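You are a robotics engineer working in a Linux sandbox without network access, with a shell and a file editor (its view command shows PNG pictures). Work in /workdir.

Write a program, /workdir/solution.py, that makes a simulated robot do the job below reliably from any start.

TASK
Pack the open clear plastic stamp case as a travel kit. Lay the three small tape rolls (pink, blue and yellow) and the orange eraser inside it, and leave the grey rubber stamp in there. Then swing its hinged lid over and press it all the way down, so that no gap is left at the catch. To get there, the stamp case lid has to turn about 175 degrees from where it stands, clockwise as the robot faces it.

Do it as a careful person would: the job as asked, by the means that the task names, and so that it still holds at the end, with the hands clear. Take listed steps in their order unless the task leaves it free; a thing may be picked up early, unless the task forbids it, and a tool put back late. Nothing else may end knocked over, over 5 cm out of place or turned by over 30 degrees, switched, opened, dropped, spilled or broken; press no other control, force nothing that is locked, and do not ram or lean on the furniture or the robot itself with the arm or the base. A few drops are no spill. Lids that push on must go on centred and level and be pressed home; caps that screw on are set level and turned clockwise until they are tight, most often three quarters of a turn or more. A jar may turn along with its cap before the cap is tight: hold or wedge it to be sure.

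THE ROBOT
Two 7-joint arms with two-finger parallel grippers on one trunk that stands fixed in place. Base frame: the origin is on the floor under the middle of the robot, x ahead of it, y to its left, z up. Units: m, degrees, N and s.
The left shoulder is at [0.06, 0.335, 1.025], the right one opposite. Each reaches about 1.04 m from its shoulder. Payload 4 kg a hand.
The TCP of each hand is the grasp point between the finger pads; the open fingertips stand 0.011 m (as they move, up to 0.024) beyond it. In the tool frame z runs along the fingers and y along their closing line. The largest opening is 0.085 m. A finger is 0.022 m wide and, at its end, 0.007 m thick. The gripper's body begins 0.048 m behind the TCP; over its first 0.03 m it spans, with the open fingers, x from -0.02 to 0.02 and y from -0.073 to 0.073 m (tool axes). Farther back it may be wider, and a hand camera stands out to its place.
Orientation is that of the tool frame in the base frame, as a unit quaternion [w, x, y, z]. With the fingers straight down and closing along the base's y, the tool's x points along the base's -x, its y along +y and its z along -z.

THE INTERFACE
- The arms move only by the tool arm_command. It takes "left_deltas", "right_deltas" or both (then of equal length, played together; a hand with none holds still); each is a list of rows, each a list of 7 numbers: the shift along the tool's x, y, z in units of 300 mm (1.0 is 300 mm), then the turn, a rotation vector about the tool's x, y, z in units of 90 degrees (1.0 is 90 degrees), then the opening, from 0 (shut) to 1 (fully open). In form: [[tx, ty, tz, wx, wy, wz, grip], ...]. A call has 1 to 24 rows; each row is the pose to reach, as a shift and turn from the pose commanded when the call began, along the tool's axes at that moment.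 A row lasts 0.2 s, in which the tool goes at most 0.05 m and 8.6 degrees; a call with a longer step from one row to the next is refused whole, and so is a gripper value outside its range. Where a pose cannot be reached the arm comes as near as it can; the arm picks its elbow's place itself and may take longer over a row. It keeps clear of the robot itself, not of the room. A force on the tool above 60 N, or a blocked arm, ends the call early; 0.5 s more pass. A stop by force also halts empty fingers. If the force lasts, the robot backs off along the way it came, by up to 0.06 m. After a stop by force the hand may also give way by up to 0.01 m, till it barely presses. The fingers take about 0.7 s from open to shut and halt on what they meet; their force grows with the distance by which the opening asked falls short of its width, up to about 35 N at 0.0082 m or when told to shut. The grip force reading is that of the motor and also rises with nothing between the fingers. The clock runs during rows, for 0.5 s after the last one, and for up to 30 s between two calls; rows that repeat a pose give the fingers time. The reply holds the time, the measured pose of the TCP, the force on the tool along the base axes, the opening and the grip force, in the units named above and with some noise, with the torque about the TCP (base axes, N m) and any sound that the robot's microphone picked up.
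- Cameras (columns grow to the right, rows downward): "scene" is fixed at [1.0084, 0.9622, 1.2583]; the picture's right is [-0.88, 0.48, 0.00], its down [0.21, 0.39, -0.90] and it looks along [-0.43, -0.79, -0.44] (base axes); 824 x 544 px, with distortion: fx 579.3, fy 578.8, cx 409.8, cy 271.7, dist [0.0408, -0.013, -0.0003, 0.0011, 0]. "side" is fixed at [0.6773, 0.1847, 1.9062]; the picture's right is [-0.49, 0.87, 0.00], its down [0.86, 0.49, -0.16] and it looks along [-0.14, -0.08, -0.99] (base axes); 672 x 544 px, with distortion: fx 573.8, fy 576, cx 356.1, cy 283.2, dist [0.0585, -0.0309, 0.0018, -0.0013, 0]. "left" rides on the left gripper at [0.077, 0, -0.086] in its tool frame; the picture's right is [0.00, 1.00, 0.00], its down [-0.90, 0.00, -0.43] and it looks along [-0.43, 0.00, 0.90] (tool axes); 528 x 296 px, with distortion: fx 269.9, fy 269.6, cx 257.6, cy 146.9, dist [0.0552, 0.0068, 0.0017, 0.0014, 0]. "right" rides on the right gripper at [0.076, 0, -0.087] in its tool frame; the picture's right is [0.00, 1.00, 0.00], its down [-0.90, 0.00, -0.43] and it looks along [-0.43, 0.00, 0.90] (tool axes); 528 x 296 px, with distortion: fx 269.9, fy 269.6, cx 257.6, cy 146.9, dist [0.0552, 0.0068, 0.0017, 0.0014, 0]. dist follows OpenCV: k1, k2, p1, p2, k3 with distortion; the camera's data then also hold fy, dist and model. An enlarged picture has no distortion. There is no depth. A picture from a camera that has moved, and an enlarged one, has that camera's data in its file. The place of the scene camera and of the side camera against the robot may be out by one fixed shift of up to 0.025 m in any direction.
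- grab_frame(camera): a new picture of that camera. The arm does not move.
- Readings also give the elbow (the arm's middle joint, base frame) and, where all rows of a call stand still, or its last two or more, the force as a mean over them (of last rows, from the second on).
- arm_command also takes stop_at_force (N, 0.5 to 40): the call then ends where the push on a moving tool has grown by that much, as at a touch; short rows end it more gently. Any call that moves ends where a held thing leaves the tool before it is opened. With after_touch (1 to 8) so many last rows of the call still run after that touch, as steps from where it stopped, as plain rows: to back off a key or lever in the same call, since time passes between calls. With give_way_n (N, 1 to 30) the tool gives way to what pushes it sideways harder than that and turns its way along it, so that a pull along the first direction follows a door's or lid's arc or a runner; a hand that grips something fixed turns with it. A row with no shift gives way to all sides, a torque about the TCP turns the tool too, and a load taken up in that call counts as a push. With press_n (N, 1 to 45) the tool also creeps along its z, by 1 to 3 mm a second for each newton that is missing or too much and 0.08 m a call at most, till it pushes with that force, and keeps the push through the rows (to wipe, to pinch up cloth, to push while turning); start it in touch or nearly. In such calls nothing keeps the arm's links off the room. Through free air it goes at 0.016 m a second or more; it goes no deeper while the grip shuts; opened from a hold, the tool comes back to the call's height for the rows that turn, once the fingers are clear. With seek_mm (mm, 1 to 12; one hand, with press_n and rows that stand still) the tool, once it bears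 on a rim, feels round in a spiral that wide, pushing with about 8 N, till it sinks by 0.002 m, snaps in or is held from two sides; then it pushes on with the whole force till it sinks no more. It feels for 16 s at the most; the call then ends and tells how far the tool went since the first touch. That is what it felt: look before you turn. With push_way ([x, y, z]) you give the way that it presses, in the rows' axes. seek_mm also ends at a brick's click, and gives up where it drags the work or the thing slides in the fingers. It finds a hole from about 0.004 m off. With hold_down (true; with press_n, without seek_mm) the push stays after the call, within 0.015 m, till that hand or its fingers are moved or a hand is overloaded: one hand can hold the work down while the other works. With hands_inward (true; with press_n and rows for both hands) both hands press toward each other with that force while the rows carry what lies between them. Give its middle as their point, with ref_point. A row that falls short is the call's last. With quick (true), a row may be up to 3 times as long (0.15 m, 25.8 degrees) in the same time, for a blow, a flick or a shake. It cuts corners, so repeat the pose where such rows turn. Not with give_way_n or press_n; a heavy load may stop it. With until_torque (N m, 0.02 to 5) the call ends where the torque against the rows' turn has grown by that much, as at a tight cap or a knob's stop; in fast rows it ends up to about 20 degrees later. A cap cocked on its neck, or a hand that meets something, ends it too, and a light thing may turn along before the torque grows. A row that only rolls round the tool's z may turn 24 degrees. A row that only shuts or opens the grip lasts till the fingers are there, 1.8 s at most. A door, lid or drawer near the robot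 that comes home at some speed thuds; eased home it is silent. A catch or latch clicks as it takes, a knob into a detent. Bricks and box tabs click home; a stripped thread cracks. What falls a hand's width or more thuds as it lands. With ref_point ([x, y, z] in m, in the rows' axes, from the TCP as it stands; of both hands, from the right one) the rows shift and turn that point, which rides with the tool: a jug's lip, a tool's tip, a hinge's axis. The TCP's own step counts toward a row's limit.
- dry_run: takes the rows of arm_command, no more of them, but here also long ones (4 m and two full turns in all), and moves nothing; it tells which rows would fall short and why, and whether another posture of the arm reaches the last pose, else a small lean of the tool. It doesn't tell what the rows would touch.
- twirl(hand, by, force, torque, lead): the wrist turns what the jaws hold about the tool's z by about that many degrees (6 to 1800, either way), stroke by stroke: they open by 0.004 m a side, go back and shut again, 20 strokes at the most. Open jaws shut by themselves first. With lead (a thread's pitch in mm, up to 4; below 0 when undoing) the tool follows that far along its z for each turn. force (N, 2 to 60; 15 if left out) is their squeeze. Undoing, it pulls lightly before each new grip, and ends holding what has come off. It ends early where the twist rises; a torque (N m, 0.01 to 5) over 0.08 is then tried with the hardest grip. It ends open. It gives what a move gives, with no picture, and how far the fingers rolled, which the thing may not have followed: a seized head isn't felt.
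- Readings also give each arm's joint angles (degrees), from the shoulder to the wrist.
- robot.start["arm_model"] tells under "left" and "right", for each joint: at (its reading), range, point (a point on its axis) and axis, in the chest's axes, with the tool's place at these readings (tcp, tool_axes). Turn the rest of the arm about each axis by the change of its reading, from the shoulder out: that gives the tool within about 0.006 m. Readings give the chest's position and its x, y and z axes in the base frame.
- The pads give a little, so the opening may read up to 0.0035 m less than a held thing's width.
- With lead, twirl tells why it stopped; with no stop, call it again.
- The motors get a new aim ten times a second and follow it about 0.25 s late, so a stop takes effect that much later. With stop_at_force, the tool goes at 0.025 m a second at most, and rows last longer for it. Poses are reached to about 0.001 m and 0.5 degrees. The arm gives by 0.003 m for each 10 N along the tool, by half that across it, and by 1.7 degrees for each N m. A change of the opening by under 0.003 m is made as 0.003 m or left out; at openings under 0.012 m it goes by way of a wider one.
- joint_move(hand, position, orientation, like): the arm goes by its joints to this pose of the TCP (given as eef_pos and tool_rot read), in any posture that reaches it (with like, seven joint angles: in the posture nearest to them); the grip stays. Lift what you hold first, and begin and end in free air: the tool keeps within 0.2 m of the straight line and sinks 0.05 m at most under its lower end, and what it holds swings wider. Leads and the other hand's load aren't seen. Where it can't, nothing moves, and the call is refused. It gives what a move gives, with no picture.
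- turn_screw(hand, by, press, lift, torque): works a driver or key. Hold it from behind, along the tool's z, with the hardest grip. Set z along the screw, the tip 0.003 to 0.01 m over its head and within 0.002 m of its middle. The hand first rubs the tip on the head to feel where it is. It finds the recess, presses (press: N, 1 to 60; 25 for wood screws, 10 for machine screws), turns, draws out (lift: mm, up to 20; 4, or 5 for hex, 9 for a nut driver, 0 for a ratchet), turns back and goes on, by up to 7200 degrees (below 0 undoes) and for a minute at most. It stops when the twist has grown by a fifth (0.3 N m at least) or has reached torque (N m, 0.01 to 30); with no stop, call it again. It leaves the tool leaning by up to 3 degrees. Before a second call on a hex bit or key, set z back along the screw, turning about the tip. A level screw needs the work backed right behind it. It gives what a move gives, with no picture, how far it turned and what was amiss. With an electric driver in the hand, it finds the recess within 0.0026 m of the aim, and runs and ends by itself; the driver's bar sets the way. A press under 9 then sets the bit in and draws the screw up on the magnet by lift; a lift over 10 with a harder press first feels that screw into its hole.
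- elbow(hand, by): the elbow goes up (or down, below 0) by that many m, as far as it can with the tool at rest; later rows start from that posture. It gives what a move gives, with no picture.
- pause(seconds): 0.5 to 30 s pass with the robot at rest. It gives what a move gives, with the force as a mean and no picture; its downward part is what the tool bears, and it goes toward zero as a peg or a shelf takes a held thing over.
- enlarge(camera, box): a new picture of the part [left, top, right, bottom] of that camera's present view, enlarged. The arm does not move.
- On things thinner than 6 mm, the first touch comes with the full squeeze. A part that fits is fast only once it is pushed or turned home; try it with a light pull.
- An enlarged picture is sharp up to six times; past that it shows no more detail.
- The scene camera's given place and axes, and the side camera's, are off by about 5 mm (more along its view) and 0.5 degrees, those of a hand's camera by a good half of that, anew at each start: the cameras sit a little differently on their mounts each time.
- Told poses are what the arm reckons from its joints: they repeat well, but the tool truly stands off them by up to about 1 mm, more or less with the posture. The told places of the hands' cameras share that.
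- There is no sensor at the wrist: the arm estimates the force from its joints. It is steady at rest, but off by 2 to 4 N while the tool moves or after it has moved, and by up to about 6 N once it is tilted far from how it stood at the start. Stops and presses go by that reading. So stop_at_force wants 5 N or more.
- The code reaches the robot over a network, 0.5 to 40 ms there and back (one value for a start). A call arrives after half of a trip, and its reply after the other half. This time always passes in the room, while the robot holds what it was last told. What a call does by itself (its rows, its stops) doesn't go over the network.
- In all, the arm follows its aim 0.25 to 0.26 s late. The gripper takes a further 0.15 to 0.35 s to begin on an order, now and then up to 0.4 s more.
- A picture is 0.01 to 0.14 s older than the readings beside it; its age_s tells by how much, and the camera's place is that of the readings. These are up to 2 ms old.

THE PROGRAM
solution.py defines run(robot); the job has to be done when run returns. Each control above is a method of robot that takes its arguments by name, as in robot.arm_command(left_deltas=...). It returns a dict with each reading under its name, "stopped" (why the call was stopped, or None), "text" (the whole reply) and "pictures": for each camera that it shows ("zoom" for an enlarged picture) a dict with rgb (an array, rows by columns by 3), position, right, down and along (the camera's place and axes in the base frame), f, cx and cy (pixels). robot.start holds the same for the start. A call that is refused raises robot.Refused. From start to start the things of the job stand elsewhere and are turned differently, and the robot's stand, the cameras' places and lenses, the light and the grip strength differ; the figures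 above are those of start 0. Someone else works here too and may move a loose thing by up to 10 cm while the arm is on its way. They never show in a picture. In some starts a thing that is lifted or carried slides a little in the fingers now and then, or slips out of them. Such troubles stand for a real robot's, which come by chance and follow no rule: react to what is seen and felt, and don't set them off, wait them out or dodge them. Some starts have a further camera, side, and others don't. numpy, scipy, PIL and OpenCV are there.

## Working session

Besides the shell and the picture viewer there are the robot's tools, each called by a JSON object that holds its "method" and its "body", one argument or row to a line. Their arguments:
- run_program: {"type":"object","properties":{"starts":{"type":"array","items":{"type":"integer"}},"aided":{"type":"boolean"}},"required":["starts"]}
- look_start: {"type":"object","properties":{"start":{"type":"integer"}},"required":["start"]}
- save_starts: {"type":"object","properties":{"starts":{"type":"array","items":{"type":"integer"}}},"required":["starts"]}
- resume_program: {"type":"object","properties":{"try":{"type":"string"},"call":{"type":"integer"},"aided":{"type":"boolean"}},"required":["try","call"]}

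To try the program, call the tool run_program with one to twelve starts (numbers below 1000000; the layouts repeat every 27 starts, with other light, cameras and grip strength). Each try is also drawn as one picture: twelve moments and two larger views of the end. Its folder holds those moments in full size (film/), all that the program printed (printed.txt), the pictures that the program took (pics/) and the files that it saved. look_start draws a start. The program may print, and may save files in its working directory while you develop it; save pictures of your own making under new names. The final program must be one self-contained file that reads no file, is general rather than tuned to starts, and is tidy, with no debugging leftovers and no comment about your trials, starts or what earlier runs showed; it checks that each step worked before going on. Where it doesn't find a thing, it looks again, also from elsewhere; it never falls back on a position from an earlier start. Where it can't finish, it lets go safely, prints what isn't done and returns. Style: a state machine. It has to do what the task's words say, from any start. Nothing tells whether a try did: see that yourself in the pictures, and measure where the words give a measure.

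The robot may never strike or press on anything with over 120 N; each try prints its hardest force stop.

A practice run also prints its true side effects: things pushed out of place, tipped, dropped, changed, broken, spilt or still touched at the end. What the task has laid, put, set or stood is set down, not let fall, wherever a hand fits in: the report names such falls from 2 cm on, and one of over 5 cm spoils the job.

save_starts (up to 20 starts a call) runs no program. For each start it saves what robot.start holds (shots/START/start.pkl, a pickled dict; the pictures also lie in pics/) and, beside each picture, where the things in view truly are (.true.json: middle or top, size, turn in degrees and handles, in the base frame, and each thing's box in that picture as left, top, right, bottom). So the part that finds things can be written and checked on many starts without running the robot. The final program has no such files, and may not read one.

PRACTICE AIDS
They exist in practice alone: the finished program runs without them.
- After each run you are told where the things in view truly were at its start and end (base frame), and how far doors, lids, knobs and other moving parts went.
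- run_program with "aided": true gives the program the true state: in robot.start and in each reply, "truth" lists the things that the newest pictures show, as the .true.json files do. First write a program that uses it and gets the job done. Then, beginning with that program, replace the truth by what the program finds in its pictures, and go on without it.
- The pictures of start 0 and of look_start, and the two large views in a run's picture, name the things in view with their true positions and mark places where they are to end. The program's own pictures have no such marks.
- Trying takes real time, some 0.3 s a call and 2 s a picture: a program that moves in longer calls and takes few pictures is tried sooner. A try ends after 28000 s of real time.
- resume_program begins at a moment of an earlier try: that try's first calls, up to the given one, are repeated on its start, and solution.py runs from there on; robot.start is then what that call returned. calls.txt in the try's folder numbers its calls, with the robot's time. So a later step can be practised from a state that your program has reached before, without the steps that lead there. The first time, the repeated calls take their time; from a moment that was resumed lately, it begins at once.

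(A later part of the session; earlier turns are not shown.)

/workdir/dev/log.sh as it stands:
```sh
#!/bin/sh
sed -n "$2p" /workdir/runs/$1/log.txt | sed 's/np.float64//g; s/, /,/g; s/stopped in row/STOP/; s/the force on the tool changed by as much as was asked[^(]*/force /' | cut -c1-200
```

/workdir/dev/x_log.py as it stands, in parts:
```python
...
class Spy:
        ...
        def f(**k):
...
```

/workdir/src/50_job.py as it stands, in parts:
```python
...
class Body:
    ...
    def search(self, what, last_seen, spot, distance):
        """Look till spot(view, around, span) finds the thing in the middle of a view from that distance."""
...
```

View /workdir/pics/m.png

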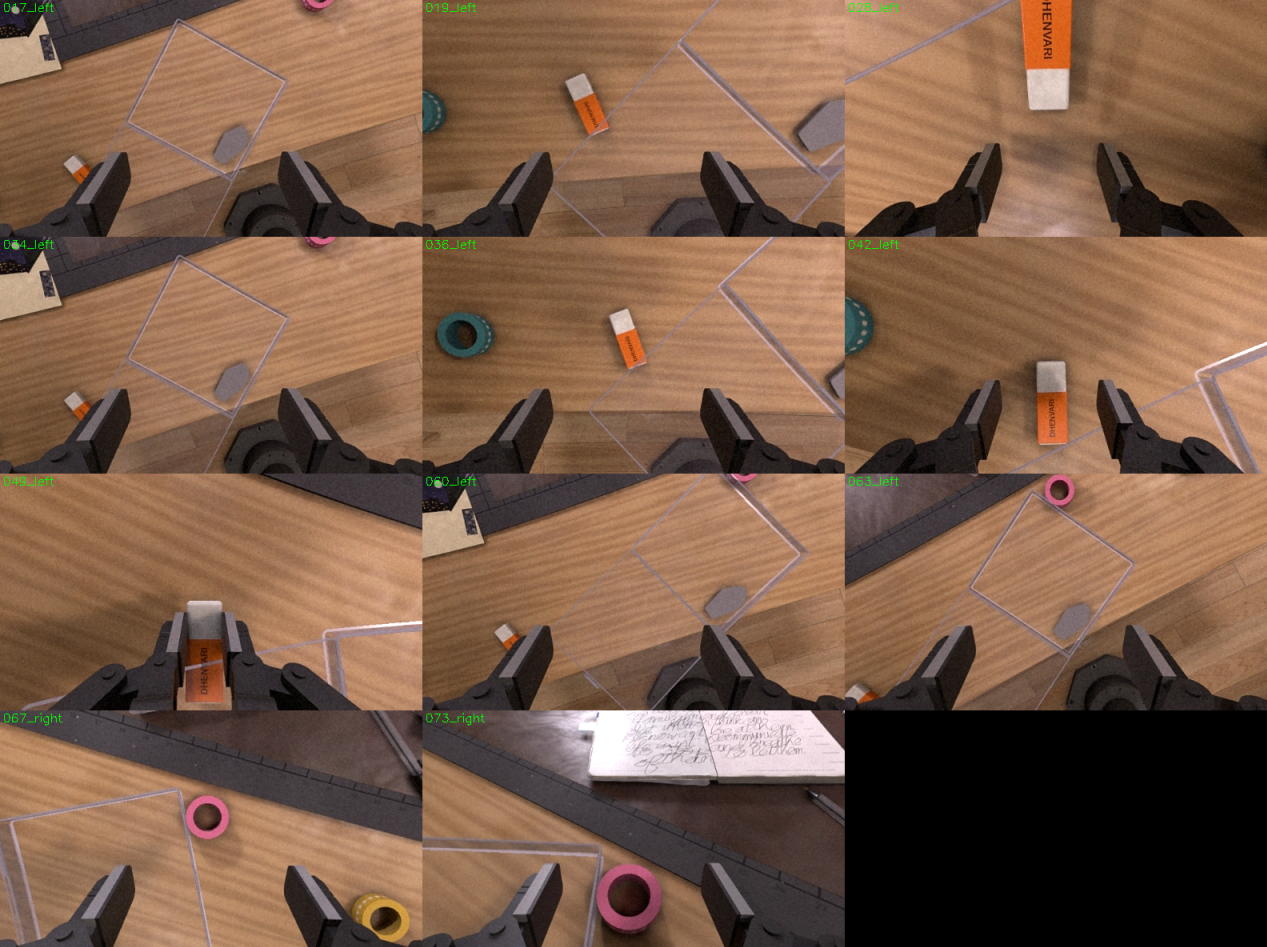

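```bash
cd /workdir; dev/log.sh 009_start25 20,42 | grep -v joint | cut -c1-130; echo; grep -n "SETBACK" runs/009_start{11,17,24}/log.txt; n=$(grep -n "did not get" runs/009_start24/log.txt | cut -d: -f1); dev/log.sh 009_start24 $((n-8)),$((n+32)) | grep -v joint | cut -c1-130
cat > dev/pic1.py <<'EOF'
import sys,glob,cv2,numpy as np,re
ims=[]
for a in sys.argv[1:]:
    d,ns=a.split(':'); L=[l for l in open(f'/workdir/runs/{d}/log.txt') if ' picture ' in l]; calls=[int(re.search(r'#(\d+)',l).group(1)) for l in L]
    F=[f for f in sorted(glob.glob(f'/workdir/runs/{d}/pics/*.png')) if not f.split('/')[-1].startswith('000')]
    for n in map(int,ns.split(',')):
        k=int(np.argmin(np.abs(np.array(calls)-n))); im=cv2.resize(cv2.imread(F[k]),(528,296)); im=np.clip(im*(105/max(im.mean(),30)),0,255).astype(np.uint8)
        cv2.putText(im,f'{d} #{calls[k]} '+F[k].split('/')[-1][:-4],(3,14),0,0.5,(0,255,0)); ims.append(im)
c=min(3,len(ims))
while len(ims)%c: ims.append(np.zeros_like(ims[0]))
M=np.vstack([np.hstack(ims[i:i+c]) for i in range(0,len(ims),c)])
cv2.imwrite('/workdir/pics/m.png',cv2.resize(M,None,fx=0.8,fy=0.8,interpolation=cv2.INTER_AREA))
EOF
for s in 11 17; do grep -B2 "SETBACK" runs/009_start$s/log.txt | grep -v arm_c | cut -c1-80; done
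```

```text
   #15 picture left
   #16 arm_c l t40 p[0.5651,0.4511,0.892] g0.0851 F[-2.5,-1.2,-1.5]  (175.0,[0.693,0.324,0.781],[-0.93,-0.36])
   #18 picture left
PICK_UP blue roll
   #21 arm_c l t49 p[0.5837,0.5343,0.9047] g0.08 F[-2.1,0.1,1.3]  (175.0,[0.693,0.324,0.781],[-0.93,-0.36])
   #22 arm_c l t50 p[0.5836,0.5339,0.815] g0.08 F[-2.4,0.3,0.9]  (175.0,[0.693,0.324,0.781],[-0.93,-0.36])
   #23 arm_c l t52 p[0.5837,0.5341,0.7892] g0.08 F[-0.6,0.2,3.7]  (175.0,[0.693,0.324,0.781],[-0.93,-0.36])
   #24 picture left
   #25 arm_c l t53 p[0.5836,0.5317,0.7896] g0.08 F[-1.9,-0.7,0.7]  (175.0,[0.693,0.324,0.781],[-0.93,-0.36])
   #26 arm_c l t55 p[0.6094,0.4887,0.7851] g0.08 F[-2.4,0.8,1.1]  (175.0,[0.702,0.31,0.782],[-0.93,-0.37])
   #27 arm_c l t57 p[0.609,0.4881,0.7849] g0.0445 F[-1.9,1.4,2.4]  (175.0,[0.708,0.305,0.781],[-0.95,-0.32])
   #28 arm_c l t58 p[0.5838,0.5315,0.7888] g0.0445 F[-1.2,0.4,2.3]  (175.0,[0.708,0.305,0.781],[-0.95,-0.32])
  pick left 60 0.044 0.0 az 300 0.07999999999999999 True 14.3 [0.614  0.4793 0.7617] slot [40. 56.] 1.7
CARRY 
   #29 arm_c l t63 p[0.7842,0.2198,0.8175] g0.0445 F[-1.6,0.3,-0.8]  (175.0,[0.708,0.305,0.781],[-0.95,-0.32])
   #30 picture left
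  moved? [ 24.  15. -67.] 10 0.74
SET_DOWN 
   #31 arm_c l t65 p[0.7849,0.2206,0.7916] g0.0445 F[-0.6,-1.3,1.8]  (175.0,[0.708,0.305,0.782],[-0.95,-0.32])
   #32 arm_c l t66 p[0.7845,0.2205,0.7896] g0.0584 F[-0.7,0.3,0.5]  (175.0,[0.708,0.305,0.781],[-0.95,-0.32])
   #33 arm_c l t67 p[0.7843,0.2206,0.8198] g0.0584 F[-2.6,-1.5,1.0]  (175.0,[0.708,0.305,0.781],[-0.95,-0.32])

runs/009_start11/log.txt:28:  SETBACK the eraser is no longer there
runs/009_start11/log.txt:109:  SETBACK the case is not where it was
runs/009_start17/log.txt:112:  SETBACK the yellow roll has been moved
runs/009_start17/log.txt:155:  SETBACK the case is not where it was
runs/009_start24/log.txt:58:  SETBACK the fingers did not get hold of the blue roll
   #38 arm_c l t67 p[0.6493,0.3461,0.9085] g0.0801 F[0.9,0.7,-0.5]  (175.0,[0.723,0.09,0.781],[-0.82,-0.57])
   #39 arm_c l t68 p[0.6479,0.3459,0.8176] g0.0801 F[0.2,-0.7,-0.6]  (175.0,[0.723,0.09,0.781],[-0.82,-0.57])
   #40 picture left
   #41 arm_c l t68 p[0.6516,0.3375,0.8176] g0.0801 F[2.4,-0.7,-1.7]  (175.0,[0.723,0.09,0.781],[-0.82,-0.57])
   #42 arm_c l t70 p[0.6514,0.3368,0.7881] g0.0801 F[1.9,-0.6,-0.9]  (175.0,[0.723,0.09,0.781],[-0.82,-0.57])
   #43 arm_c l t72 p[0.6512,0.3368,0.788] g0.0339 F[1.8,-0.6,-0.9]  (175.0,[0.723,0.09,0.781],[-0.82,-0.57])
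   #44 arm_c l t73 p[0.6512,0.3368,0.788] g0.0804 F[1.9,-0.6,-0.9]  (175.0,[0.723,0.09,0.781],[-0.82,-0.57])
   #45 arm_c l t74 p[0.6513,0.3374,0.8181] g0.0804 F[1.7,-2.7,-0.1]  (175.0,[0.723,0.09,0.781],[-0.82,-0.57])
  SETBACK the fingers did not get hold of the blue roll
  pick left 36 0.044 0.0 az 0 0.07999999999999999 False 1.4 [0.6589 0.337  0.7609] slot [ 48. -40.] 2.3
TAKE_STOCK 
   #46 arm_c l t75 p[0.6516,0.3366,0.8912] g0.0804 F[0.4,-0.5,-0.4]  (175.0,[0.723,0.09,0.781],[-0.82,-0.57])
   #48 picture left
  case [0.7742 0.0129 0.7609] 305.1 {'p': ([119.0,-245.0],(0.98)),'e': ([-53.0,30.0],(0.91)),'b': ([-331.0,92.0],(0.99))} 0.87
FIND_THING blue roll
   #50 picture left
   #52 picture left
   #54 picture left
PICK_UP blue roll
   #57 arm_c l t94 p[0.6503,0.324,0.9042] g0.0804 F[1.2,-2.9,-1.1]  (175.0,[0.723,0.09,0.781],[-0.82,-0.57])
   #58 arm_c l t95 p[0.6504,0.3246,0.814] g0.0804 F[1.1,-1.0,-2.2]  (175.0,[0.723,0.09,0.781],[-0.82,-0.57])
   #59 arm_c l t97 p[0.65,0.3243,0.788] g0.0804 F[-0.6,-1.8,-1.6]  (175.0,[0.723,0.09,0.781],[-0.82,-0.57])
   #60 picture left
   #61 arm_c l t98 p[0.6493,0.3284,0.7881] g0.0804 F[0.1,-2.3,-1.2]  (175.0,[0.723,0.09,0.781],[-0.82,-0.57])
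   #62 arm_c l t100 p[0.6739,0.2846,0.7845] g0.0804 F[1.0,-0.7,-1.6]  (175.0,[0.725,0.086,0.781],[-0.82,-0.57])
   #63 arm_c l t102 p[0.6739,0.2845,0.7847] g0.0435 F[1.2,-1.1,-1.1]  (175.0,[0.724,0.079,0.781],[-0.81,-0.59])
   #64 arm_c l t103 p[0.6488,0.3291,0.7891] g0.0435 F[1.9,-3.9,-1.9]  (175.0,[0.724,0.079,0.781],[-0.81,-0.59])
  pick left 60 0.044 0.0 az 300 0.07999999999999999 True 12.3 [0.6792 0.2761 0.7609] slot [48. 48.] 1.8
CARRY 
   #65 arm_c l t108 p[0.8321,0.0066,0.816] g0.0435 F[-0.3,-1.6,-0.4]  (175.0,[0.724,0.079,0.781],[-0.81,-0.59])
   #66 picture left
  moved? [0. 1. 9.] 14 0.5
SET_DOWN 
   #67 arm_c l t110 p[0.8327,0.0065,0.7915] g0.0435 F[1.4,-2.4,0.3]  (175.0,[0.725,0.079,0.782],[-0.81,-0.59])
   #68 arm_c l t111 p[0.8322,0.0073,0.7886] g0.0585 F[0.9,-2.1,-2.4]  (175.0,[0.724,0.079,0.781],[-0.81,-0.59])
   #69 arm_c l t112 p[0.8319,0.0075,0.819] g0.0585 F[-0.3,-0.9,-0.8]  (175.0,[0.724,0.079,0.781],[-0.81,-0.59])
   #22 picture left
  SETBACK the eraser is no longer there
--
   #82 picture right
  moved? [16.  1. 24.] 25 0.03
  SETBACK the case is not where it was
   #85 picture right
  SETBACK the yellow roll has been moved
--
   #116 picture right
  moved? [-19. 172. -64.] 37 0.35
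  SETBACK the case is not where it was
```

```bash
cd /workdir && cat src/10_geometry.py src/20_arm.py
```

```text
"""Pack three tape rolls and an eraser into a clear stamp case, then shut and latch its lid."""
from collections import Counter
from dataclasses import dataclass, replace
from enum import Enum, auto
from itertools import product

import cv2
import numpy as np
from scipy import ndimage, optimize
from scipy.spatial.transform import Rotation

# Lengths are in metres and angles in radians; joint angles are in degrees, as the robot tells them.
deg = np.radians
UP = np.array([0.0, 0.0, 1.0])

# The things of the job. The case's axes: u from hinge to catch, v along the hinge, z up from its foot.
CASE_U, CASE_V = 0.0925, 0.100            # half sizes
CASE_RIM, CASE_FLOOR, CASE_WALL = 0.020, 0.004, 0.003
LID_HINGE, LID_TOP, LID_LENGTH, LID_OPEN = 0.021, 0.022, 0.185, deg(175)
ROLL_RADIUS, ROLL_BORE, ROLL_HEIGHT = 0.022, 0.0135, 0.015
ERASER_LENGTH, ERASER_WIDTH, ERASER_HEIGHT = 0.062, 0.022, 0.012
STAMP_LENGTH, STAMP_WIDTH, STAMP_HEIGHT = 0.072, 0.041, 0.003

# The robot.
FULL_GAP = 0.085
PAD_HALF_WIDTH, PAD_THICKNESS = 0.011, 0.008
CAMERA_IN_TOOL = np.array([0.077, 0.0, -0.086])
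CAMERA_PITCH = deg(25.5)                  # tilted by this much, a tool's camera looks straight down


# ---------------------------------------------------------------- geometry

def heading(angle):
    return np.array([np.cos(angle), np.sin(angle), 0.0])


def bearing(vector):
    return float(np.arctan2(vector[1], vector[0]))


def wrap(angle, period=2 * np.pi):
    return (angle + period / 2) % period - period / 2


def turn_matrix(vector):
    return cv2.Rodrigues(np.asarray(vector, float))[0]


def turn_vector(matrix):
    return Rotation.from_matrix(matrix).as_rotvec()


def tool_axes(azimuth, tilt):
    """Fingers leaning by tilt from straight down toward azimuth, closing line level, camera on top."""
    ahead = heading(azimuth)
    z = np.sin(tilt) * ahead - np.cos(tilt) * UP
    x = np.cos(tilt) * ahead + np.sin(tilt) * UP
    return np.column_stack([x, np.cross(z, x), z])


def box_distance(points, low, high):
    """Signed distance from points to an axis-aligned box."""
    out = np.maximum(np.asarray(low) - points, points - np.asarray(high))
    return np.linalg.norm(np.maximum(out, 0), axis=-1) + np.minimum(out.max(axis=-1), 0)


@dataclass
class Pose:
    """A pose of the TCP; gap is the opening to ask for there, or None to keep it."""
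    at: np.ndarray
    axes: np.ndarray
    gap: float = None

    def shifted(self, by):
        return Pose(self.at + by, self.axes, self.gap)

    def to_base(self, points):
        return self.at + points @ self.axes.T


def between(start, end, step, turn):
    """Poses after start up to end, at most step and turn apart."""
    spin = turn_vector(start.axes.T @ end.axes)
    count = int(np.ceil(max(np.linalg.norm(end.at - start.at) / step, np.linalg.norm(spin) / turn, 1e-6)))
    return [Pose(start.at + (end.at - start.at) * t, start.axes @ turn_matrix(spin * t), end.gap)
            for t in np.arange(1, count + 1) / count]


def way_back(path, pose):
    """The path from its pose nearest to the given one back to its start."""
    return path[int(np.argmin([np.linalg.norm(other.at - pose.at) for other in path]))::-1]


def tip_length(gap):
    """How far the fingertips stand beyond the TCP; they swing forward on their links as they close."""
    link = 0.0572
    return 0.011 + link * (np.sqrt(1 - (gap / (2 * link) - 0.103) ** 2) - 0.768)


def hand_points(gap):
    """Points on the skin of fingers, links, palm and camera, in the tool frame."""
    tip, half = tip_length(gap), gap / 2
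    finger = []
    for back in np.arange(0, 0.052, 0.004):
        thick = np.interp(back, [0, 0.015, 0.03, 0.05], [PAD_THICKNESS, 0.010, 0.019, 0.031])
        wide = PAD_HALF_WIDTH if back < 0.036 else 0.0195
        finger += [(x, half + y, tip - back) for x in (-wide, 0, wide) for y in (0, thick)]
    finger += [(x, y, -0.075) for x in (-0.02, 0.02) for y in (0.02, 0.045, 0.07)]
    finger = np.array(finger)
    ring = np.arange(0, 2 * np.pi, np.pi / 6)
    body = [(radius * np.cos(a), radius * np.sin(a), z) for a in ring
            for radius, z in ((0.02, -0.05), (0.04, -0.085), (0.043, -0.13), (0.048, -0.17))]
    camera = CAMERA_IN_TOOL + np.array(list(product((-0.025, 0.025), repeat=3)))
    return np.vstack([finger, finger * [1, -1, 1], body, camera])


@dataclass
class Case:
    """The case: middle of its foot, bearing from hinge to catch, and its lid's angle from shut."""
    at: np.ndarray
    yaw: float
    lid: float = LID_OPEN

    @property
    def axes(self):
        return turn_matrix(UP * self.yaw)

    def to_base(self, points):
        return self.at + np.asarray(points) @ self.axes.T

    def to_own(self, points):
        return (np.asarray(points) - self.at) @ self.axes

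    def lid_frame(self, angle=None):
        """The lid as a pose: x from the hinge to the free edge, y along the hinge, z out of its outer face."""
        angle = self.lid if angle is None else angle
        return Pose(self.to_base([-CASE_U, 0, LID_HINGE]), self.axes @ turn_matrix([0, -angle, 0]))

    def wall_distance(self, points):
        own = self.to_own(points)
        ring = np.abs(box_distance(own[..., :2], [-CASE_U, -CASE_V], [CASE_U, CASE_V]) + CASE_WALL / 2)
        return box_distance(np.stack([ring, own[..., 2]], -1), [-1, -1], [CASE_WALL / 2, CASE_RIM])

    def lid_distance(self, points):
        frame = self.lid_frame()
        own = (points - frame.at) @ frame.axes
        plate = box_distance(own, [0, -CASE_V, -0.001], [LID_LENGTH, CASE_V, 0.002])
        catch = box_distance(own, [LID_LENGTH - 0.002, -0.018, -0.008], [LID_LENGTH + 0.004, 0.018, 0.002])
        return np.minimum(plate, catch)

    def lid_height(self, points):
        """Height of the open lid's plate over or under the points."""
        beyond_hinge = np.clip(-CASE_U - self.to_own(points)[..., 0], 0, LID_LENGTH)
        return self.at[2] + LID_HINGE - beyond_hinge * np.tan(LID_OPEN)

    def depth_under_lid(self, points):
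        """How far inside the open lid's outline the points lie, seen from above."""
        return -box_distance(self.to_own(points)[..., :2], [-CASE_U - LID_LENGTH, -CASE_V], [-CASE_U, CASE_V])

    def depth_in_tray(self, points):
        """How far inside the walls the points lie, seen from above."""
        return -box_distance(self.to_own(points)[..., :2], [-CASE_U, -CASE_V], [CASE_U, CASE_V]) - CASE_WALL


@dataclass
class Thing:
    """A roll, the eraser or the stamp: middle of its foot, bearing of its long side, and how well it was seen."""
    name: str
    at: np.ndarray
    yaw: float = 0.0
    match: float = 0.0

    @property
    def round(self):
        return self.name.endswith("roll")

    @property
    def size(self):
        if self.round:
            return np.array([2 * ROLL_RADIUS, 2 * ROLL_RADIUS, ROLL_HEIGHT])
        if self.name == "eraser":
            return np.array([ERASER_LENGTH, ERASER_WIDTH, ERASER_HEIGHT])
        return np.array([STAMP_LENGTH, STAMP_WIDTH, STAMP_HEIGHT])

    def to_base(self, points):
        return self.at + np.asarray(points) @ turn_matrix(UP * self.yaw).T

    def skin(self):
        """Points round its lower and upper edge."""
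        length, width, height = self.size
        if self.round:
            rim = [ROLL_RADIUS * heading(a)[:2] for a in np.arange(0, 2 * np.pi, np.pi / 12)]
        else:
            rim = list(product(np.linspace(-length / 2, length / 2, 7), (-width / 2, 0, width / 2)))
        return self.to_base([(x, y, z) for x, y in rim for z in (0, height)])

    def distance(self, points):
        own = (points - self.at) @ turn_matrix(UP * self.yaw)
        length, width, height = self.size
        if self.round:
            own = np.stack([np.linalg.norm(own[..., :2], axis=-1), own[..., 2]], -1)
            return box_distance(own, [-1, -1], [ROLL_RADIUS, height])
        return box_distance(own, [-length / 2, -width / 2, -1], [length / 2, width / 2, height])


def carried_along(thing, before, after):
    """A thing in the tray after the case has gone from one place to another."""
    return replace(thing, at=after.to_base(before.to_own(thing.at)), yaw=thing.yaw + after.yaw - before.yaw)


# ---------------------------------------------------------------- one arm

class Setback(Exception):
    """A step did not work out; the job goes on from a fresh look."""


class Arm:
    """Kinematics and motion of one arm, in the base frame."""
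    EASY = np.array([0.0, 30, 0, 80, 0, 50, 0])
    CENTRING = np.array([0.2, 0.2, 1.0, 0, 0.5, 0, 0.5])

    def __init__(self, robot, hand):
        self.robot, self.hand = robot, hand
        model = robot.start["arm_model"][hand]
        chest, chest_axes = np.array(robot.start["chest position"]), np.array(robot.start["chest axes"])
        self.model_joints, self.limits = np.array(model["at"]), np.array(model["range"])
        self.pivots = chest + np.array(model["point"]) @ chest_axes
        self.spindles = np.array(model["axis"]) @ chest_axes
        self.model_tool = Pose(chest + np.array(model["tcp"]) @ chest_axes,
                               (np.array(model["tool_axes"]) @ chest_axes).T)
        self.shoulder = self.pivots[1]
        self.hand_length = np.linalg.norm(self.model_tool.at - self.pivots[5])
        self.outward = np.sign(self.shoulder[1])
        self.read(robot.start)
        self.aim = replace(self.pose, gap=min(self.gap, FULL_GAP))

    def read(self, reply):
        w, x, y, z = reply[self.hand + "_tool_rot"]
        self.pose = Pose(np.array(reply[self.hand + "_eef_pos"]), Rotation.from_quat([x, y, z, w]).as_matrix())
        self.gap = reply[self.hand + "_finger_gap"]
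        self.force = np.array(reply[self.hand + "_force"])
        self.joints = np.array(reply[self.hand + "_joint angles"])
        self.text = reply["text"]

    def stretch(self, at, fingers):
        """Distance from shoulder to wrist for a TCP place and finger direction."""
        return np.linalg.norm(at - self.hand_length * fingers - self.shoulder, axis=-1)

    def azimuth(self, point):
        return bearing(point - self.shoulder)

    def forward(self, joints):
        """Tool pose, Jacobian and joint places at these joint angles."""
        axes, shift, pivots, spindles = np.eye(3), np.zeros(3), [], []
        for pivot, spindle, change in zip(self.pivots, self.spindles, deg(joints - self.model_joints)):
            pivots.append(axes @ pivot + shift)
            spindles.append(axes @ spindle)
            turn = turn_matrix(spindle * change)
            shift, axes = shift + axes @ (pivot - turn @ pivot), axes @ turn
        tool = Pose(axes @ self.model_tool.at + shift, axes @ self.model_tool.axes)
        pivots, spindles = np.array(pivots), np.array(spindles)
        return tool, np.vstack([np.cross(spindles, tool.at - pivots).T, spindles.T]), pivots

    def solve(self, pose, joints, rounds):
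        """Joint angles near the given ones that reach the pose, or None."""
        for left in range(rounds + 6, 0, -1):
            tool, jacobian, _ = self.forward(joints)
            miss = np.concatenate([pose.at - tool.at, turn_vector(pose.axes @ tool.axes.T)])
            inverse = jacobian.T @ np.linalg.inv(jacobian @ jacobian.T + 2e-4 * np.eye(6))
            change = inverse @ miss
            if left > 6:
                change += (np.eye(7) - inverse @ jacobian) @ (0.2 * self.CENTRING * deg(self.EASY - joints))
            change *= min(1, 0.4 / (np.abs(change).max() + 1e-9))
            joints = np.clip(joints + np.degrees(change), *self.limits.T)
        return joints if np.linalg.norm(miss[:3]) < 0.002 and np.linalg.norm(miss[3:]) < 0.01 else None

    def postures(self, poses):
        """Elbow-up postures at the first pose, those best suited to follow the other poses first."""
        path = [pose for start, end in zip(poses, poses[1:]) for pose in between(start, end, 0.08, deg(20))]
        swing = np.degrees(self.azimuth(poses[0].at)) * np.sign(self.spindles[0][2])
        found = []
        for roll, bend in ((0, 50), (0, -40), (80, 50), (-80, 50)):
            first = self.solve(poses[0], np.array([swing, 30, 0, 80, roll, bend, 0.0]), 30)
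            if first is None or self.forward(first)[2][3, 2] < self.shoulder[2]:
                continue
            if any(np.abs(first - other).max() < 25 for _, other in found):
                continue
            track = [first]
            while len(track) <= len(path) and (joints := self.solve(path[len(track) - 1], track[-1], 1)) is not None:
                track.append(joints)
            track = np.array(track)
            room = np.minimum(track - self.limits[:, 0], self.limits[:, 1] - track).min()
            unfinished = len(track) <= len(path)
            found.append((np.abs(track[:, [2, 4, 6]]).mean() - 2 * min(room, 25) + 100 * unfinished, first))
        return [joints for _, joints in sorted(found, key=lambda entry: entry[0])]

    def rows(self, poses):
        rows, gap = [], self.aim.gap
        for pose in poses:
            gap = gap if pose.gap is None else pose.gap
            shift = self.aim.axes.T @ (pose.at - self.aim.at) / 0.3
            turn = turn_vector(self.aim.axes.T @ pose.axes) / (np.pi / 2)
            rows.append([*map(float, shift), *map(float, turn), float(np.clip(gap / FULL_GAP, 0, 1))])
        return {self.hand + "_deltas": rows}

    def can_follow(self, poses):
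        picks = np.unique(np.linspace(0, len(poses) - 1, 24).round().astype(int))
        return "fall short" not in self.robot.dry_run(**self.rows([poses[i] for i in picks]))["text"]

    def move(self, *poses, step=0.04, turn=deg(7), **options):
        """Go through the poses in straight lines; tell why the move was stopped, or None."""
        path = []
        for pose in poses:
            path += between(path[-1] if path else self.aim, pose, step, turn)
        for first in range(0, len(path), 24):
            part = path[first:first + 24]
            rows = self.rows(part)
            reply = self.robot.arm_command(**rows, **options)
            self.read(reply)
            gap = rows[self.hand + "_deltas"][-1][6] * FULL_GAP
            astray = reply["stopped"] or np.linalg.norm(self.pose.at - part[-1].at) > 0.004
            self.aim = replace(self.pose if astray else part[-1], gap=gap)
            if reply["stopped"]:
                return reply["stopped"]
            if np.linalg.norm(self.pose.at - part[-1].at) > 0.015 and "press_n" not in options:
                return "the pose was not reached"
        return None

    def set_gap(self, gap):
        return self.move(replace(self.aim, gap=gap))

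    def rest(self, seconds=0.5):
        self.read(self.robot.pause(seconds=seconds))

    def swing_to(self, pose, posture):
        """Go by the joints through free air; tell whether the robot took the move."""
        x, y, z, w = map(float, Rotation.from_matrix(pose.axes).as_quat())
        try:
            reply = self.robot.joint_move(hand=self.hand, position=[float(c) for c in pose.at],
                                          orientation=[w, x, y, z], like=[float(q) for q in posture])
        except self.robot.Refused:
            return False
        self.read(reply)
        arrived = not reply["stopped"] and np.linalg.norm(self.pose.at - pose.at) < 0.004
        self.aim = replace(pose if arrived else self.pose, gap=self.aim.gap)
        return arrived
```

```bash
cd /workdir && cat src/30_vision.py
```

```text
# ---------------------------------------------------------------- pictures

class View:
    """One picture with its camera model. Colours are logarithms, so that light and colour cast drop out."""

    def __init__(self, picture, hands=()):
        self.origin = np.array(picture["position"], float)
        self.axes = np.array([picture[name] for name in ("right", "down", "along")], float)
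        self.focal = np.array([picture["f"], picture.get("fy", picture["f"])], float)
        self.centre = np.array([picture["cx"], picture["cy"]], float)
        self.lens = np.array(picture.get("dist", np.zeros(5)), float)
        self.log = np.log(cv2.GaussianBlur(np.asarray(picture["rgb"], np.float32), (0, 0), 0.7) + 4)
        self.size = np.array(self.log.shape[1::-1])
        self.free = np.ones(self.log.shape[:2], np.float32)
        for pose, gap in hands:
            self.hide_hand(pose, gap)
        red, green, blue = np.moveaxis(self.log, -1, 0)
        tints = np.stack([red - green, green - blue, green])
        warm = (np.abs(tints[0] - 0.33) < 0.22) & (np.abs(tints[1] - 0.42) < 0.28) & (self.free > 0)
        wood = np.median(tints[:, warm], axis=1) if warm.mean() > 0.03 else np.array([0.33, 0.38, np.median(green)])
        self.redder, self.yellower, self.lighter = tints - wood[:, None, None].astype(np.float32)
        self.haze = blue - 0.6 * red      # the plastic's edges are bluer than wood and lighter than dark things
        self.blurred = {}

    def hide_hand(self, pose, gap):
        points = hand_points(gap)
        fingers = points[:, 2] > -0.08
        for part in (fingers & (points[:, 1] > 0), fingers & (points[:, 1] < 0), points[:, 2] < -0.045):
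            corners = pose.to_base(points[part & (points[:, 0] < 0.05)])
            depth = (corners - self.origin) @ self.axes[2]
            pixels = self.project(corners[depth > 0.03])
            if len(pixels) > 2:
                hull = cv2.convexHull(np.clip(pixels, -3000, 3000).astype(np.int32))
                cv2.fillConvexPoly(self.free, hull, 0)
                cv2.polylines(self.free, [hull], True, 0, 9)

    def project(self, points):
        own = (points - self.origin) @ self.axes.T
        flat = own[..., :2] / np.maximum(own[..., 2:], 1e-3)
        x, y = np.clip(flat[..., 0], -1.5, 1.5), np.clip(flat[..., 1], -1.5, 1.5)
        k1, k2, p1, p2, k3 = self.lens
        r2 = x * x + y * y
        radial = r2 * (k1 + r2 * (k2 + r2 * k3))
        bend = np.stack([x * radial + 2 * p1 * x * y + p2 * (r2 + 2 * x * x),
                         y * radial + p1 * (r2 + 2 * y * y) + 2 * p2 * x * y], -1)
        return (flat + bend) * self.focal + self.centre

    def onto_level(self, pixel, height):
        """Where the ray through a pixel meets that height, or None."""
        matrix = np.array([[self.focal[0], 0, self.centre[0]], [0, self.focal[1], self.centre[1]], [0, 0, 1]])
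        ray = np.append(cv2.undistortPoints(np.array([[pixel]], float), matrix, self.lens)[0, 0], 1) @ self.axes
        return self.origin + ray * (height - self.origin[2]) / ray[2] if ray[2] < -0.05 else None

    @staticmethod
    def sample(image, pixels, outside=0.0):
        return ndimage.map_coordinates(image, [pixels[..., 1], pixels[..., 0]], order=1, cval=outside)

    def shows(self, points):
        return self.sample(self.free, self.project(points)) > 0.99

    def cluttered(self, points):
        """The share of these places on the desk that look like neither wood nor a dark mat."""
        pixels = self.project(points)
        odd = (np.hypot(self.redder, self.yellower) > 0.2) & (self.lighter > -0.1)
        return float(self.sample(odd * self.free, pixels).mean())

    def hazy(self, blur):
        if blur not in self.blurred:
            self.blurred[blur] = cv2.GaussianBlur(self.haze, (0, 0), blur)
        return self.blurred[blur]

    def colour(self, name):
        """How far each pixel stands out from the desk's wood toward that thing's colour."""
        red, yellow = self.redder, self.yellower
        bounds = {"pink roll": (0.7 * red - 0.42 * yellow, -yellow, 1.5 * red + 0.1),
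                  "blue roll": (0.6 * yellow - red, -red),
                  "yellow roll": (yellow - 1.7 * red, yellow),
                  "eraser": (1.3 * red - 0.25 * yellow, yellow + 0.3)}[name]
        strength = np.minimum.reduce([*bounds, self.lighter + 1.5])
        return cv2.GaussianBlur(strength, (0, 0), 0.8) * self.free


# ---------------------------------------------------------------- finding rolls and eraser

SLEEVE = (-0.0295, 0.008)                 # the orange sleeve along the eraser, whose white end lies toward +x
SURE_MATCH = 0.8                          # overlap of blob and model from which a thing counts as seen


def coloured_part(view, thing):
    if thing.round:
        return thing.skin()
    sides = (-ERASER_WIDTH / 2, ERASER_WIDTH / 2)
    facing = np.clip((view.origin - thing.at) @ heading(thing.yaw + np.pi / 2), *sides)
    flank = list(product(SLEEVE, [facing], [0])) if facing in sides else []
    return thing.to_base(list(product(SLEEVE, sides, [ERASER_HEIGHT])) + flank)


def centroid(outline):
    moments = cv2.moments(outline)
    return np.array([moments["m10"], moments["m01"]]) / max(moments["m00"], 1e-6)


def lay_over(view, thing, outline):
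    """Shift the thing on its level till its coloured part lies over the outline, and rate the overlap."""
    level = thing.at[2] + thing.size[2] / 2
    goal = view.onto_level(centroid(outline), level)
    for _ in range(3):
        own = cv2.convexHull(view.project(coloured_part(view, thing)).astype(np.float32))
        thing = replace(thing, at=thing.at + goal - view.onto_level(centroid(own), level))
    area, own_area = cv2.contourArea(outline), cv2.contourArea(own)
    scale = np.sqrt(area / own_area)
    stretch = np.clip(scale, 0.93, 1.1)
    own = (centroid(outline) + (own - centroid(own)) * stretch).astype(np.float32)
    shared = cv2.intersectConvexConvex(own, outline)[0]
    return replace(thing, match=shared / (area + own_area * stretch ** 2 - shared))


def match_blob(view, name, outline, height, colour):
    """The roll or eraser that explains a blob best."""
    thing = Thing(name, view.onto_level(centroid(outline), height))
    if thing.round:
        thing = lay_over(view, thing, outline)
        top = [0.5 * (ROLL_RADIUS + ROLL_BORE) * heading(a) + UP * ROLL_HEIGHT for a in np.arange(0, 6.2, 0.3)]
        filled = view.sample(colour, view.project(thing.to_base(top))).mean()
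        return replace(thing, match=thing.match * min(1.0, filled + 0.15))
    for turns in (np.arange(0, 180, 15), np.arange(-10, 11, 2)):
        thing = max((lay_over(view, replace(thing, yaw=thing.yaw + deg(turn)), outline) for turn in turns),
                    key=lambda guess: guess.match)
    ends = [thing, lay_over(view, replace(thing, yaw=thing.yaw + np.pi), outline)]
    tip = [(x, y, ERASER_HEIGHT) for x in (SLEEVE[1] + 0.006, SLEEVE[1] + 0.012) for y in (-0.004, 0.004)]
    white = [view.sample(view.lighter - view.yellower, view.project(end.to_base(tip))).mean() for end in ends]
    thing = ends[int(np.argmax(white))]
    return replace(thing, match=thing.match * np.interp(max(white), [0.05, 0.3], [0.6, 1.0]))


def find_thing(view, name, height, near=None, within=1.3):
    """All places in the view where that thing may stand on this height, the likeliest first."""
    near = np.zeros(3) if near is None else near
    strength, found = view.colour(name), []
    for level in (0.11, 0.18, 0.28, 0.42):
        colour = cv2.morphologyEx((strength > level).astype(np.uint8), cv2.MORPH_OPEN, np.ones((2, 2)))
        colour = np.where(cv2.dilate(colour, np.ones((3, 3))) & (strength > level), 1, 0).astype(np.uint8)
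        for contour in cv2.findContours(colour, cv2.RETR_EXTERNAL, cv2.CHAIN_APPROX_SIMPLE)[0]:
            if len(contour) < 4 or cv2.contourArea(contour) < 12:
                continue
            corners = contour + np.array([[-0.35, -0.35], [0.35, -0.35], [0.35, 0.35], [-0.35, 0.35]])
            outline = cv2.convexHull(corners.reshape(-1, 2).astype(np.float32))
            place = view.onto_level(centroid(outline), height)
            if place is None or np.linalg.norm((place - near)[:2]) > within:
                continue
            sight = place - view.origin
            width = np.sqrt(cv2.contourArea(outline)) * (sight @ view.axes[2]) / view.focal[0]
            if 0.016 < width < 0.06 and sight[2] < -0.15 * np.linalg.norm(sight):
                found.append(match_blob(view, name, outline, height, colour.astype(np.float32)))
    distinct = []
    for thing in sorted(found, key=lambda guess: -guess.match):
        if all(np.linalg.norm(thing.at - other.at) > 0.03 for other in distinct):
            distinct.append(thing)
    return distinct


def raised(view, thing, height):
    """The thing moved along its line of sight till its foot is at that height."""
    sight = view.origin - thing.at - UP * thing.size[2] / 2
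    return replace(thing, at=thing.at + sight * (height - thing.at[2]) / sight[2])


# ---------------------------------------------------------------- finding the case

WALLS_SEEN, LID_SEEN = 0.5, 0.15          # scores from which walls and lid edges count as seen


def edge_sections(ends, across, up, count):
    """Cross-sections (four corners each) along a straight bar, and the bar's direction at each."""
    start, end = np.array(ends, float)
    middles = start + np.linspace(0.06, 0.94, count)[:, None] * (end - start)
    corners = np.array([a * np.array(across) + b * np.array(up) for a in (-1, 1) for b in (-1, 1)])
    return middles[:, None] + corners, np.tile((end - start) / np.linalg.norm(end - start), (count, 1))


def bars(*edges):
    return [np.concatenate(part) for part in zip(*(edge_sections(*edge, 24) for edge in edges))]


_U, _V, _Z, _T = CASE_U - CASE_WALL / 2, CASE_V - CASE_WALL / 2, CASE_RIM / 2, CASE_WALL / 2
WALL_BARS = bars(*[(((s * _U, -_V, _Z), (s * _U, _V, _Z)), (_T, 0, 0), (0, 0, _Z)) for s in (-1, 1)],
                 *[(((-_U, s * _V, _Z), (_U, s * _V, _Z)), (0, _T, 0), (0, 0, _Z)) for s in (-1, 1)])
LID_BARS = bars(*[(((0.02, s * 0.099, 0), (LID_LENGTH, s * 0.099, 0)), (0, 0.001, 0), (0, 0, 0.001)) for s in (-1, 1)],
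                (((LID_LENGTH - 0.001, -_V, 0), (LID_LENGTH - 0.001, _V, 0)), (0.001, 0, 0), (0, 0, 0.001)))


def bar_response(view, frame, model, blur):
    """For each cross-section: how much it stands out on both of its sides (-1 to 1), and whether it is in view."""
    corners, directions = frame.to_base(model[0]), model[1] @ frame.axes.T
    pixels = view.project(corners)
    along = view.project(corners[:, 0] + 0.002 * directions) - pixels[:, 0]
    normal = along[:, ::-1] * [1, -1] / (np.linalg.norm(along, axis=1, keepdims=True) + 1e-9)
    middle = pixels.mean(axis=1)
    half = np.abs(np.einsum("ncd,nd->nc", pixels - middle[:, None], normal)).max(axis=1)
    reach = 0.8 + 1.2 * blur
    inside, outside = np.maximum(half - reach, 0), np.maximum(half, 0.6 * reach) + reach
    probes = middle[:, None] + np.stack([-outside, -inside, inside, outside], 1)[..., None] * normal[:, None]
    haze = view.sample(view.hazy(blur), probes)
    seen = view.sample(view.free, probes).min(axis=1) > 0.99
    steps = np.tanh((haze[:, 1:3] - haze[:, [0, 3]]) * (5 + 3 * blur))
    return seen * (0.5 * steps.mean(axis=1) + 0.5 * steps.min(axis=1)), seen


def wall_response(view, case, blur=0.7):
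    return bar_response(view, Pose(case.at, case.axes), WALL_BARS, blur)


def mean_response(response, seen, least):
    return response.sum() / max(seen.sum(), least)


def wall_score(view, case, blur=0.7):
    return mean_response(*wall_response(view, case, blur), 64)


def lid_score(view, case):
    """How well the edges of the open lid show; a case that sits a little askew tips them up or down."""
    frames = [replace(case, yaw=case.yaw + deg(turn)).lid_frame(LID_OPEN + deg(tip))
              for tip in (-3, -1.5, 0, 1.5, 3) for turn in (-0.5, 0, 0.5)]
    responses, seen = zip(*(bar_response(view, frame, LID_BARS, 0.7) for frame in frames))
    edges = np.reshape(responses, (len(frames), 3, -1)).sum(axis=2).max(axis=0)
    return mean_response(edges, seen[len(frames) // 2], 24)


def refine_case(view, case, blurs=(3.0, 1.5, 0.7)):
    """Shift and turn the case till its walls lie on those in the view; its height takes up errors of scale."""
    for blur in blurs:
        def moved(change):
            sight = view.origin - case.at
            return replace(case, at=case.at + change[:3] * [1, 1, 0] + change[2] * sight / sight[2],
                           yaw=case.yaw + change[3] / 0.1)
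        seen = wall_response(view, case, blur)[1].sum() + 1

        def misfit(change):
            return -wall_response(view, moved(change), blur)[0].sum() / seen
        simplex = np.vstack([np.zeros(4), np.diag([1, 1, 3, 1]) * 0.0015 * blur])
        case = moved(optimize.minimize(misfit, simplex[0], method="Nelder-Mead", options=dict(
            initial_simplex=simplex, xatol=2e-4 * blur, fatol=1e-3, maxfev=200)).x)
    return case


def tray_peaks(view, around, span):
    """Places and turns at which a top-down map of the view holds a frame of the tray's size."""
    cell = 0.004
    steps = np.arange(-span, span, cell)
    grid = np.stack(np.broadcast_arrays(around[0] + steps, around[1] + steps[:, None], around[2] + CASE_RIM / 2), -1)
    pixels = view.project(grid)
    haze = view.sample(view.hazy(1.0), pixels, float(np.median(view.haze)))
    ridges = np.clip(cv2.morphologyEx(haze, cv2.MORPH_TOPHAT, np.ones((9, 9))), 0, 0.2)
    seen = view.sample(view.free, pixels) > 0.99
    ridges = np.where(seen, ridges, np.median(ridges[seen]) if seen.any() else 0).astype(np.float32)
    offsets = np.arange(-42, 43) * cell
    patch = np.stack(np.broadcast_arrays(offsets, offsets[:, None]), -1)
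    yaws, scores = deg(np.arange(0, 180, 4)), []
    for yaw in yaws:
        off_wall = box_distance(patch @ turn_matrix(UP * yaw)[:2, :2], [-_U, -_V], [_U, _V])
        narrow, wide = (np.exp(-0.5 * (off_wall / width) ** 2) for width in (0.005, 0.016))
        scores.append(cv2.filter2D(ridges, -1, (narrow / narrow.sum() - wide / wide.sum()).astype(np.float32)))
    scores = np.array(scores)
    best = scores.max(axis=0)
    rows, columns = np.nonzero(best == ndimage.maximum_filter(best, 9))
    order = np.argsort(-best[rows, columns])[:3]
    return [Case(grid[r, c] - UP * CASE_RIM / 2, yaws[scores[:, r, c].argmax()])
            for r, c in zip(rows[order], columns[order])]


def find_tray(view, around, span):
    """The tray that fits the view best, or None. Which of its ends has the hinge is left open."""
    shifts = np.array([(0, 0, 0), (1, 1, 0), (1, -1, 0), (-1, 1, 0), (-1, -1, 0)]) * 0.006
    guesses = [Case(peak.to_base(shift), peak.yaw + turn)
               for peak in tray_peaks(view, around, span) for shift in shifts for turn in (0, np.pi / 2)]
    for blurs, kept in (((3.0,), 8), ((1.5, 0.7), 1)):
        guesses = [refine_case(view, guess, blurs) for guess in guesses]
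        guesses = sorted(guesses, key=lambda guess: -wall_score(view, guess, blurs[-1]))[:kept]
    tray = guesses[0]
    return tray if wall_score(view, tray) > WALLS_SEEN and abs(tray.at[2] - around[2]) < 0.06 else None


def with_hinge(view, tray):
    """The tray turned so that its open lid lies on edges in the view, or None if no lid shows."""
    ends = [tray, replace(tray, yaw=tray.yaw + np.pi)]
    scores = [lid_score(view, end) for end in ends]
    return ends[int(np.argmax(scores))] if max(scores) - max(min(scores), 0) > LID_SEEN else None


def find_stamp(view, case):
    """The grey stamp on the tray's floor, or None."""
    cell = 0.003
    u, v = np.arange(-_U, _U, cell), np.arange(-_V, _V, cell)
    floor = case.to_base(np.stack(np.broadcast_arrays(u, v[:, None], CASE_FLOOR + STAMP_HEIGHT), -1))
    off_grey = ((view.redder + 0.17) / 0.12) ** 2 + ((view.yellower + 0.3) / 0.15) ** 2 + ((view.lighter + 0.1) / 0.3) ** 2
    grey = view.sample(np.exp(-off_grey) * view.free, view.project(floor))
    offsets = np.arange(-15, 16) * cell
    patch = np.stack(np.broadcast_arrays(offsets, offsets[:, None]), -1)
    best = None
    for yaw in deg(np.arange(0, 180, 10)):
        spread = np.linalg.norm(patch @ turn_matrix(UP * yaw)[:2, :2] / [STAMP_LENGTH / 2, STAMP_WIDTH / 2], axis=-1)
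        body, fringe = spread < 0.95, (spread > 1.05) & (spread < 1.3)
        score = cv2.filter2D(grey, -1, body / body.sum() - 0.6 * fringe / fringe.sum(), borderType=cv2.BORDER_CONSTANT)
        peak = np.unravel_index(score.argmax(), score.shape)
        if score[peak] > (best.match if best else 0.35):
            best = Thing("stamp", floor[peak] - UP * STAMP_HEIGHT, case.yaw + yaw, float(score[peak]))
    return best
```

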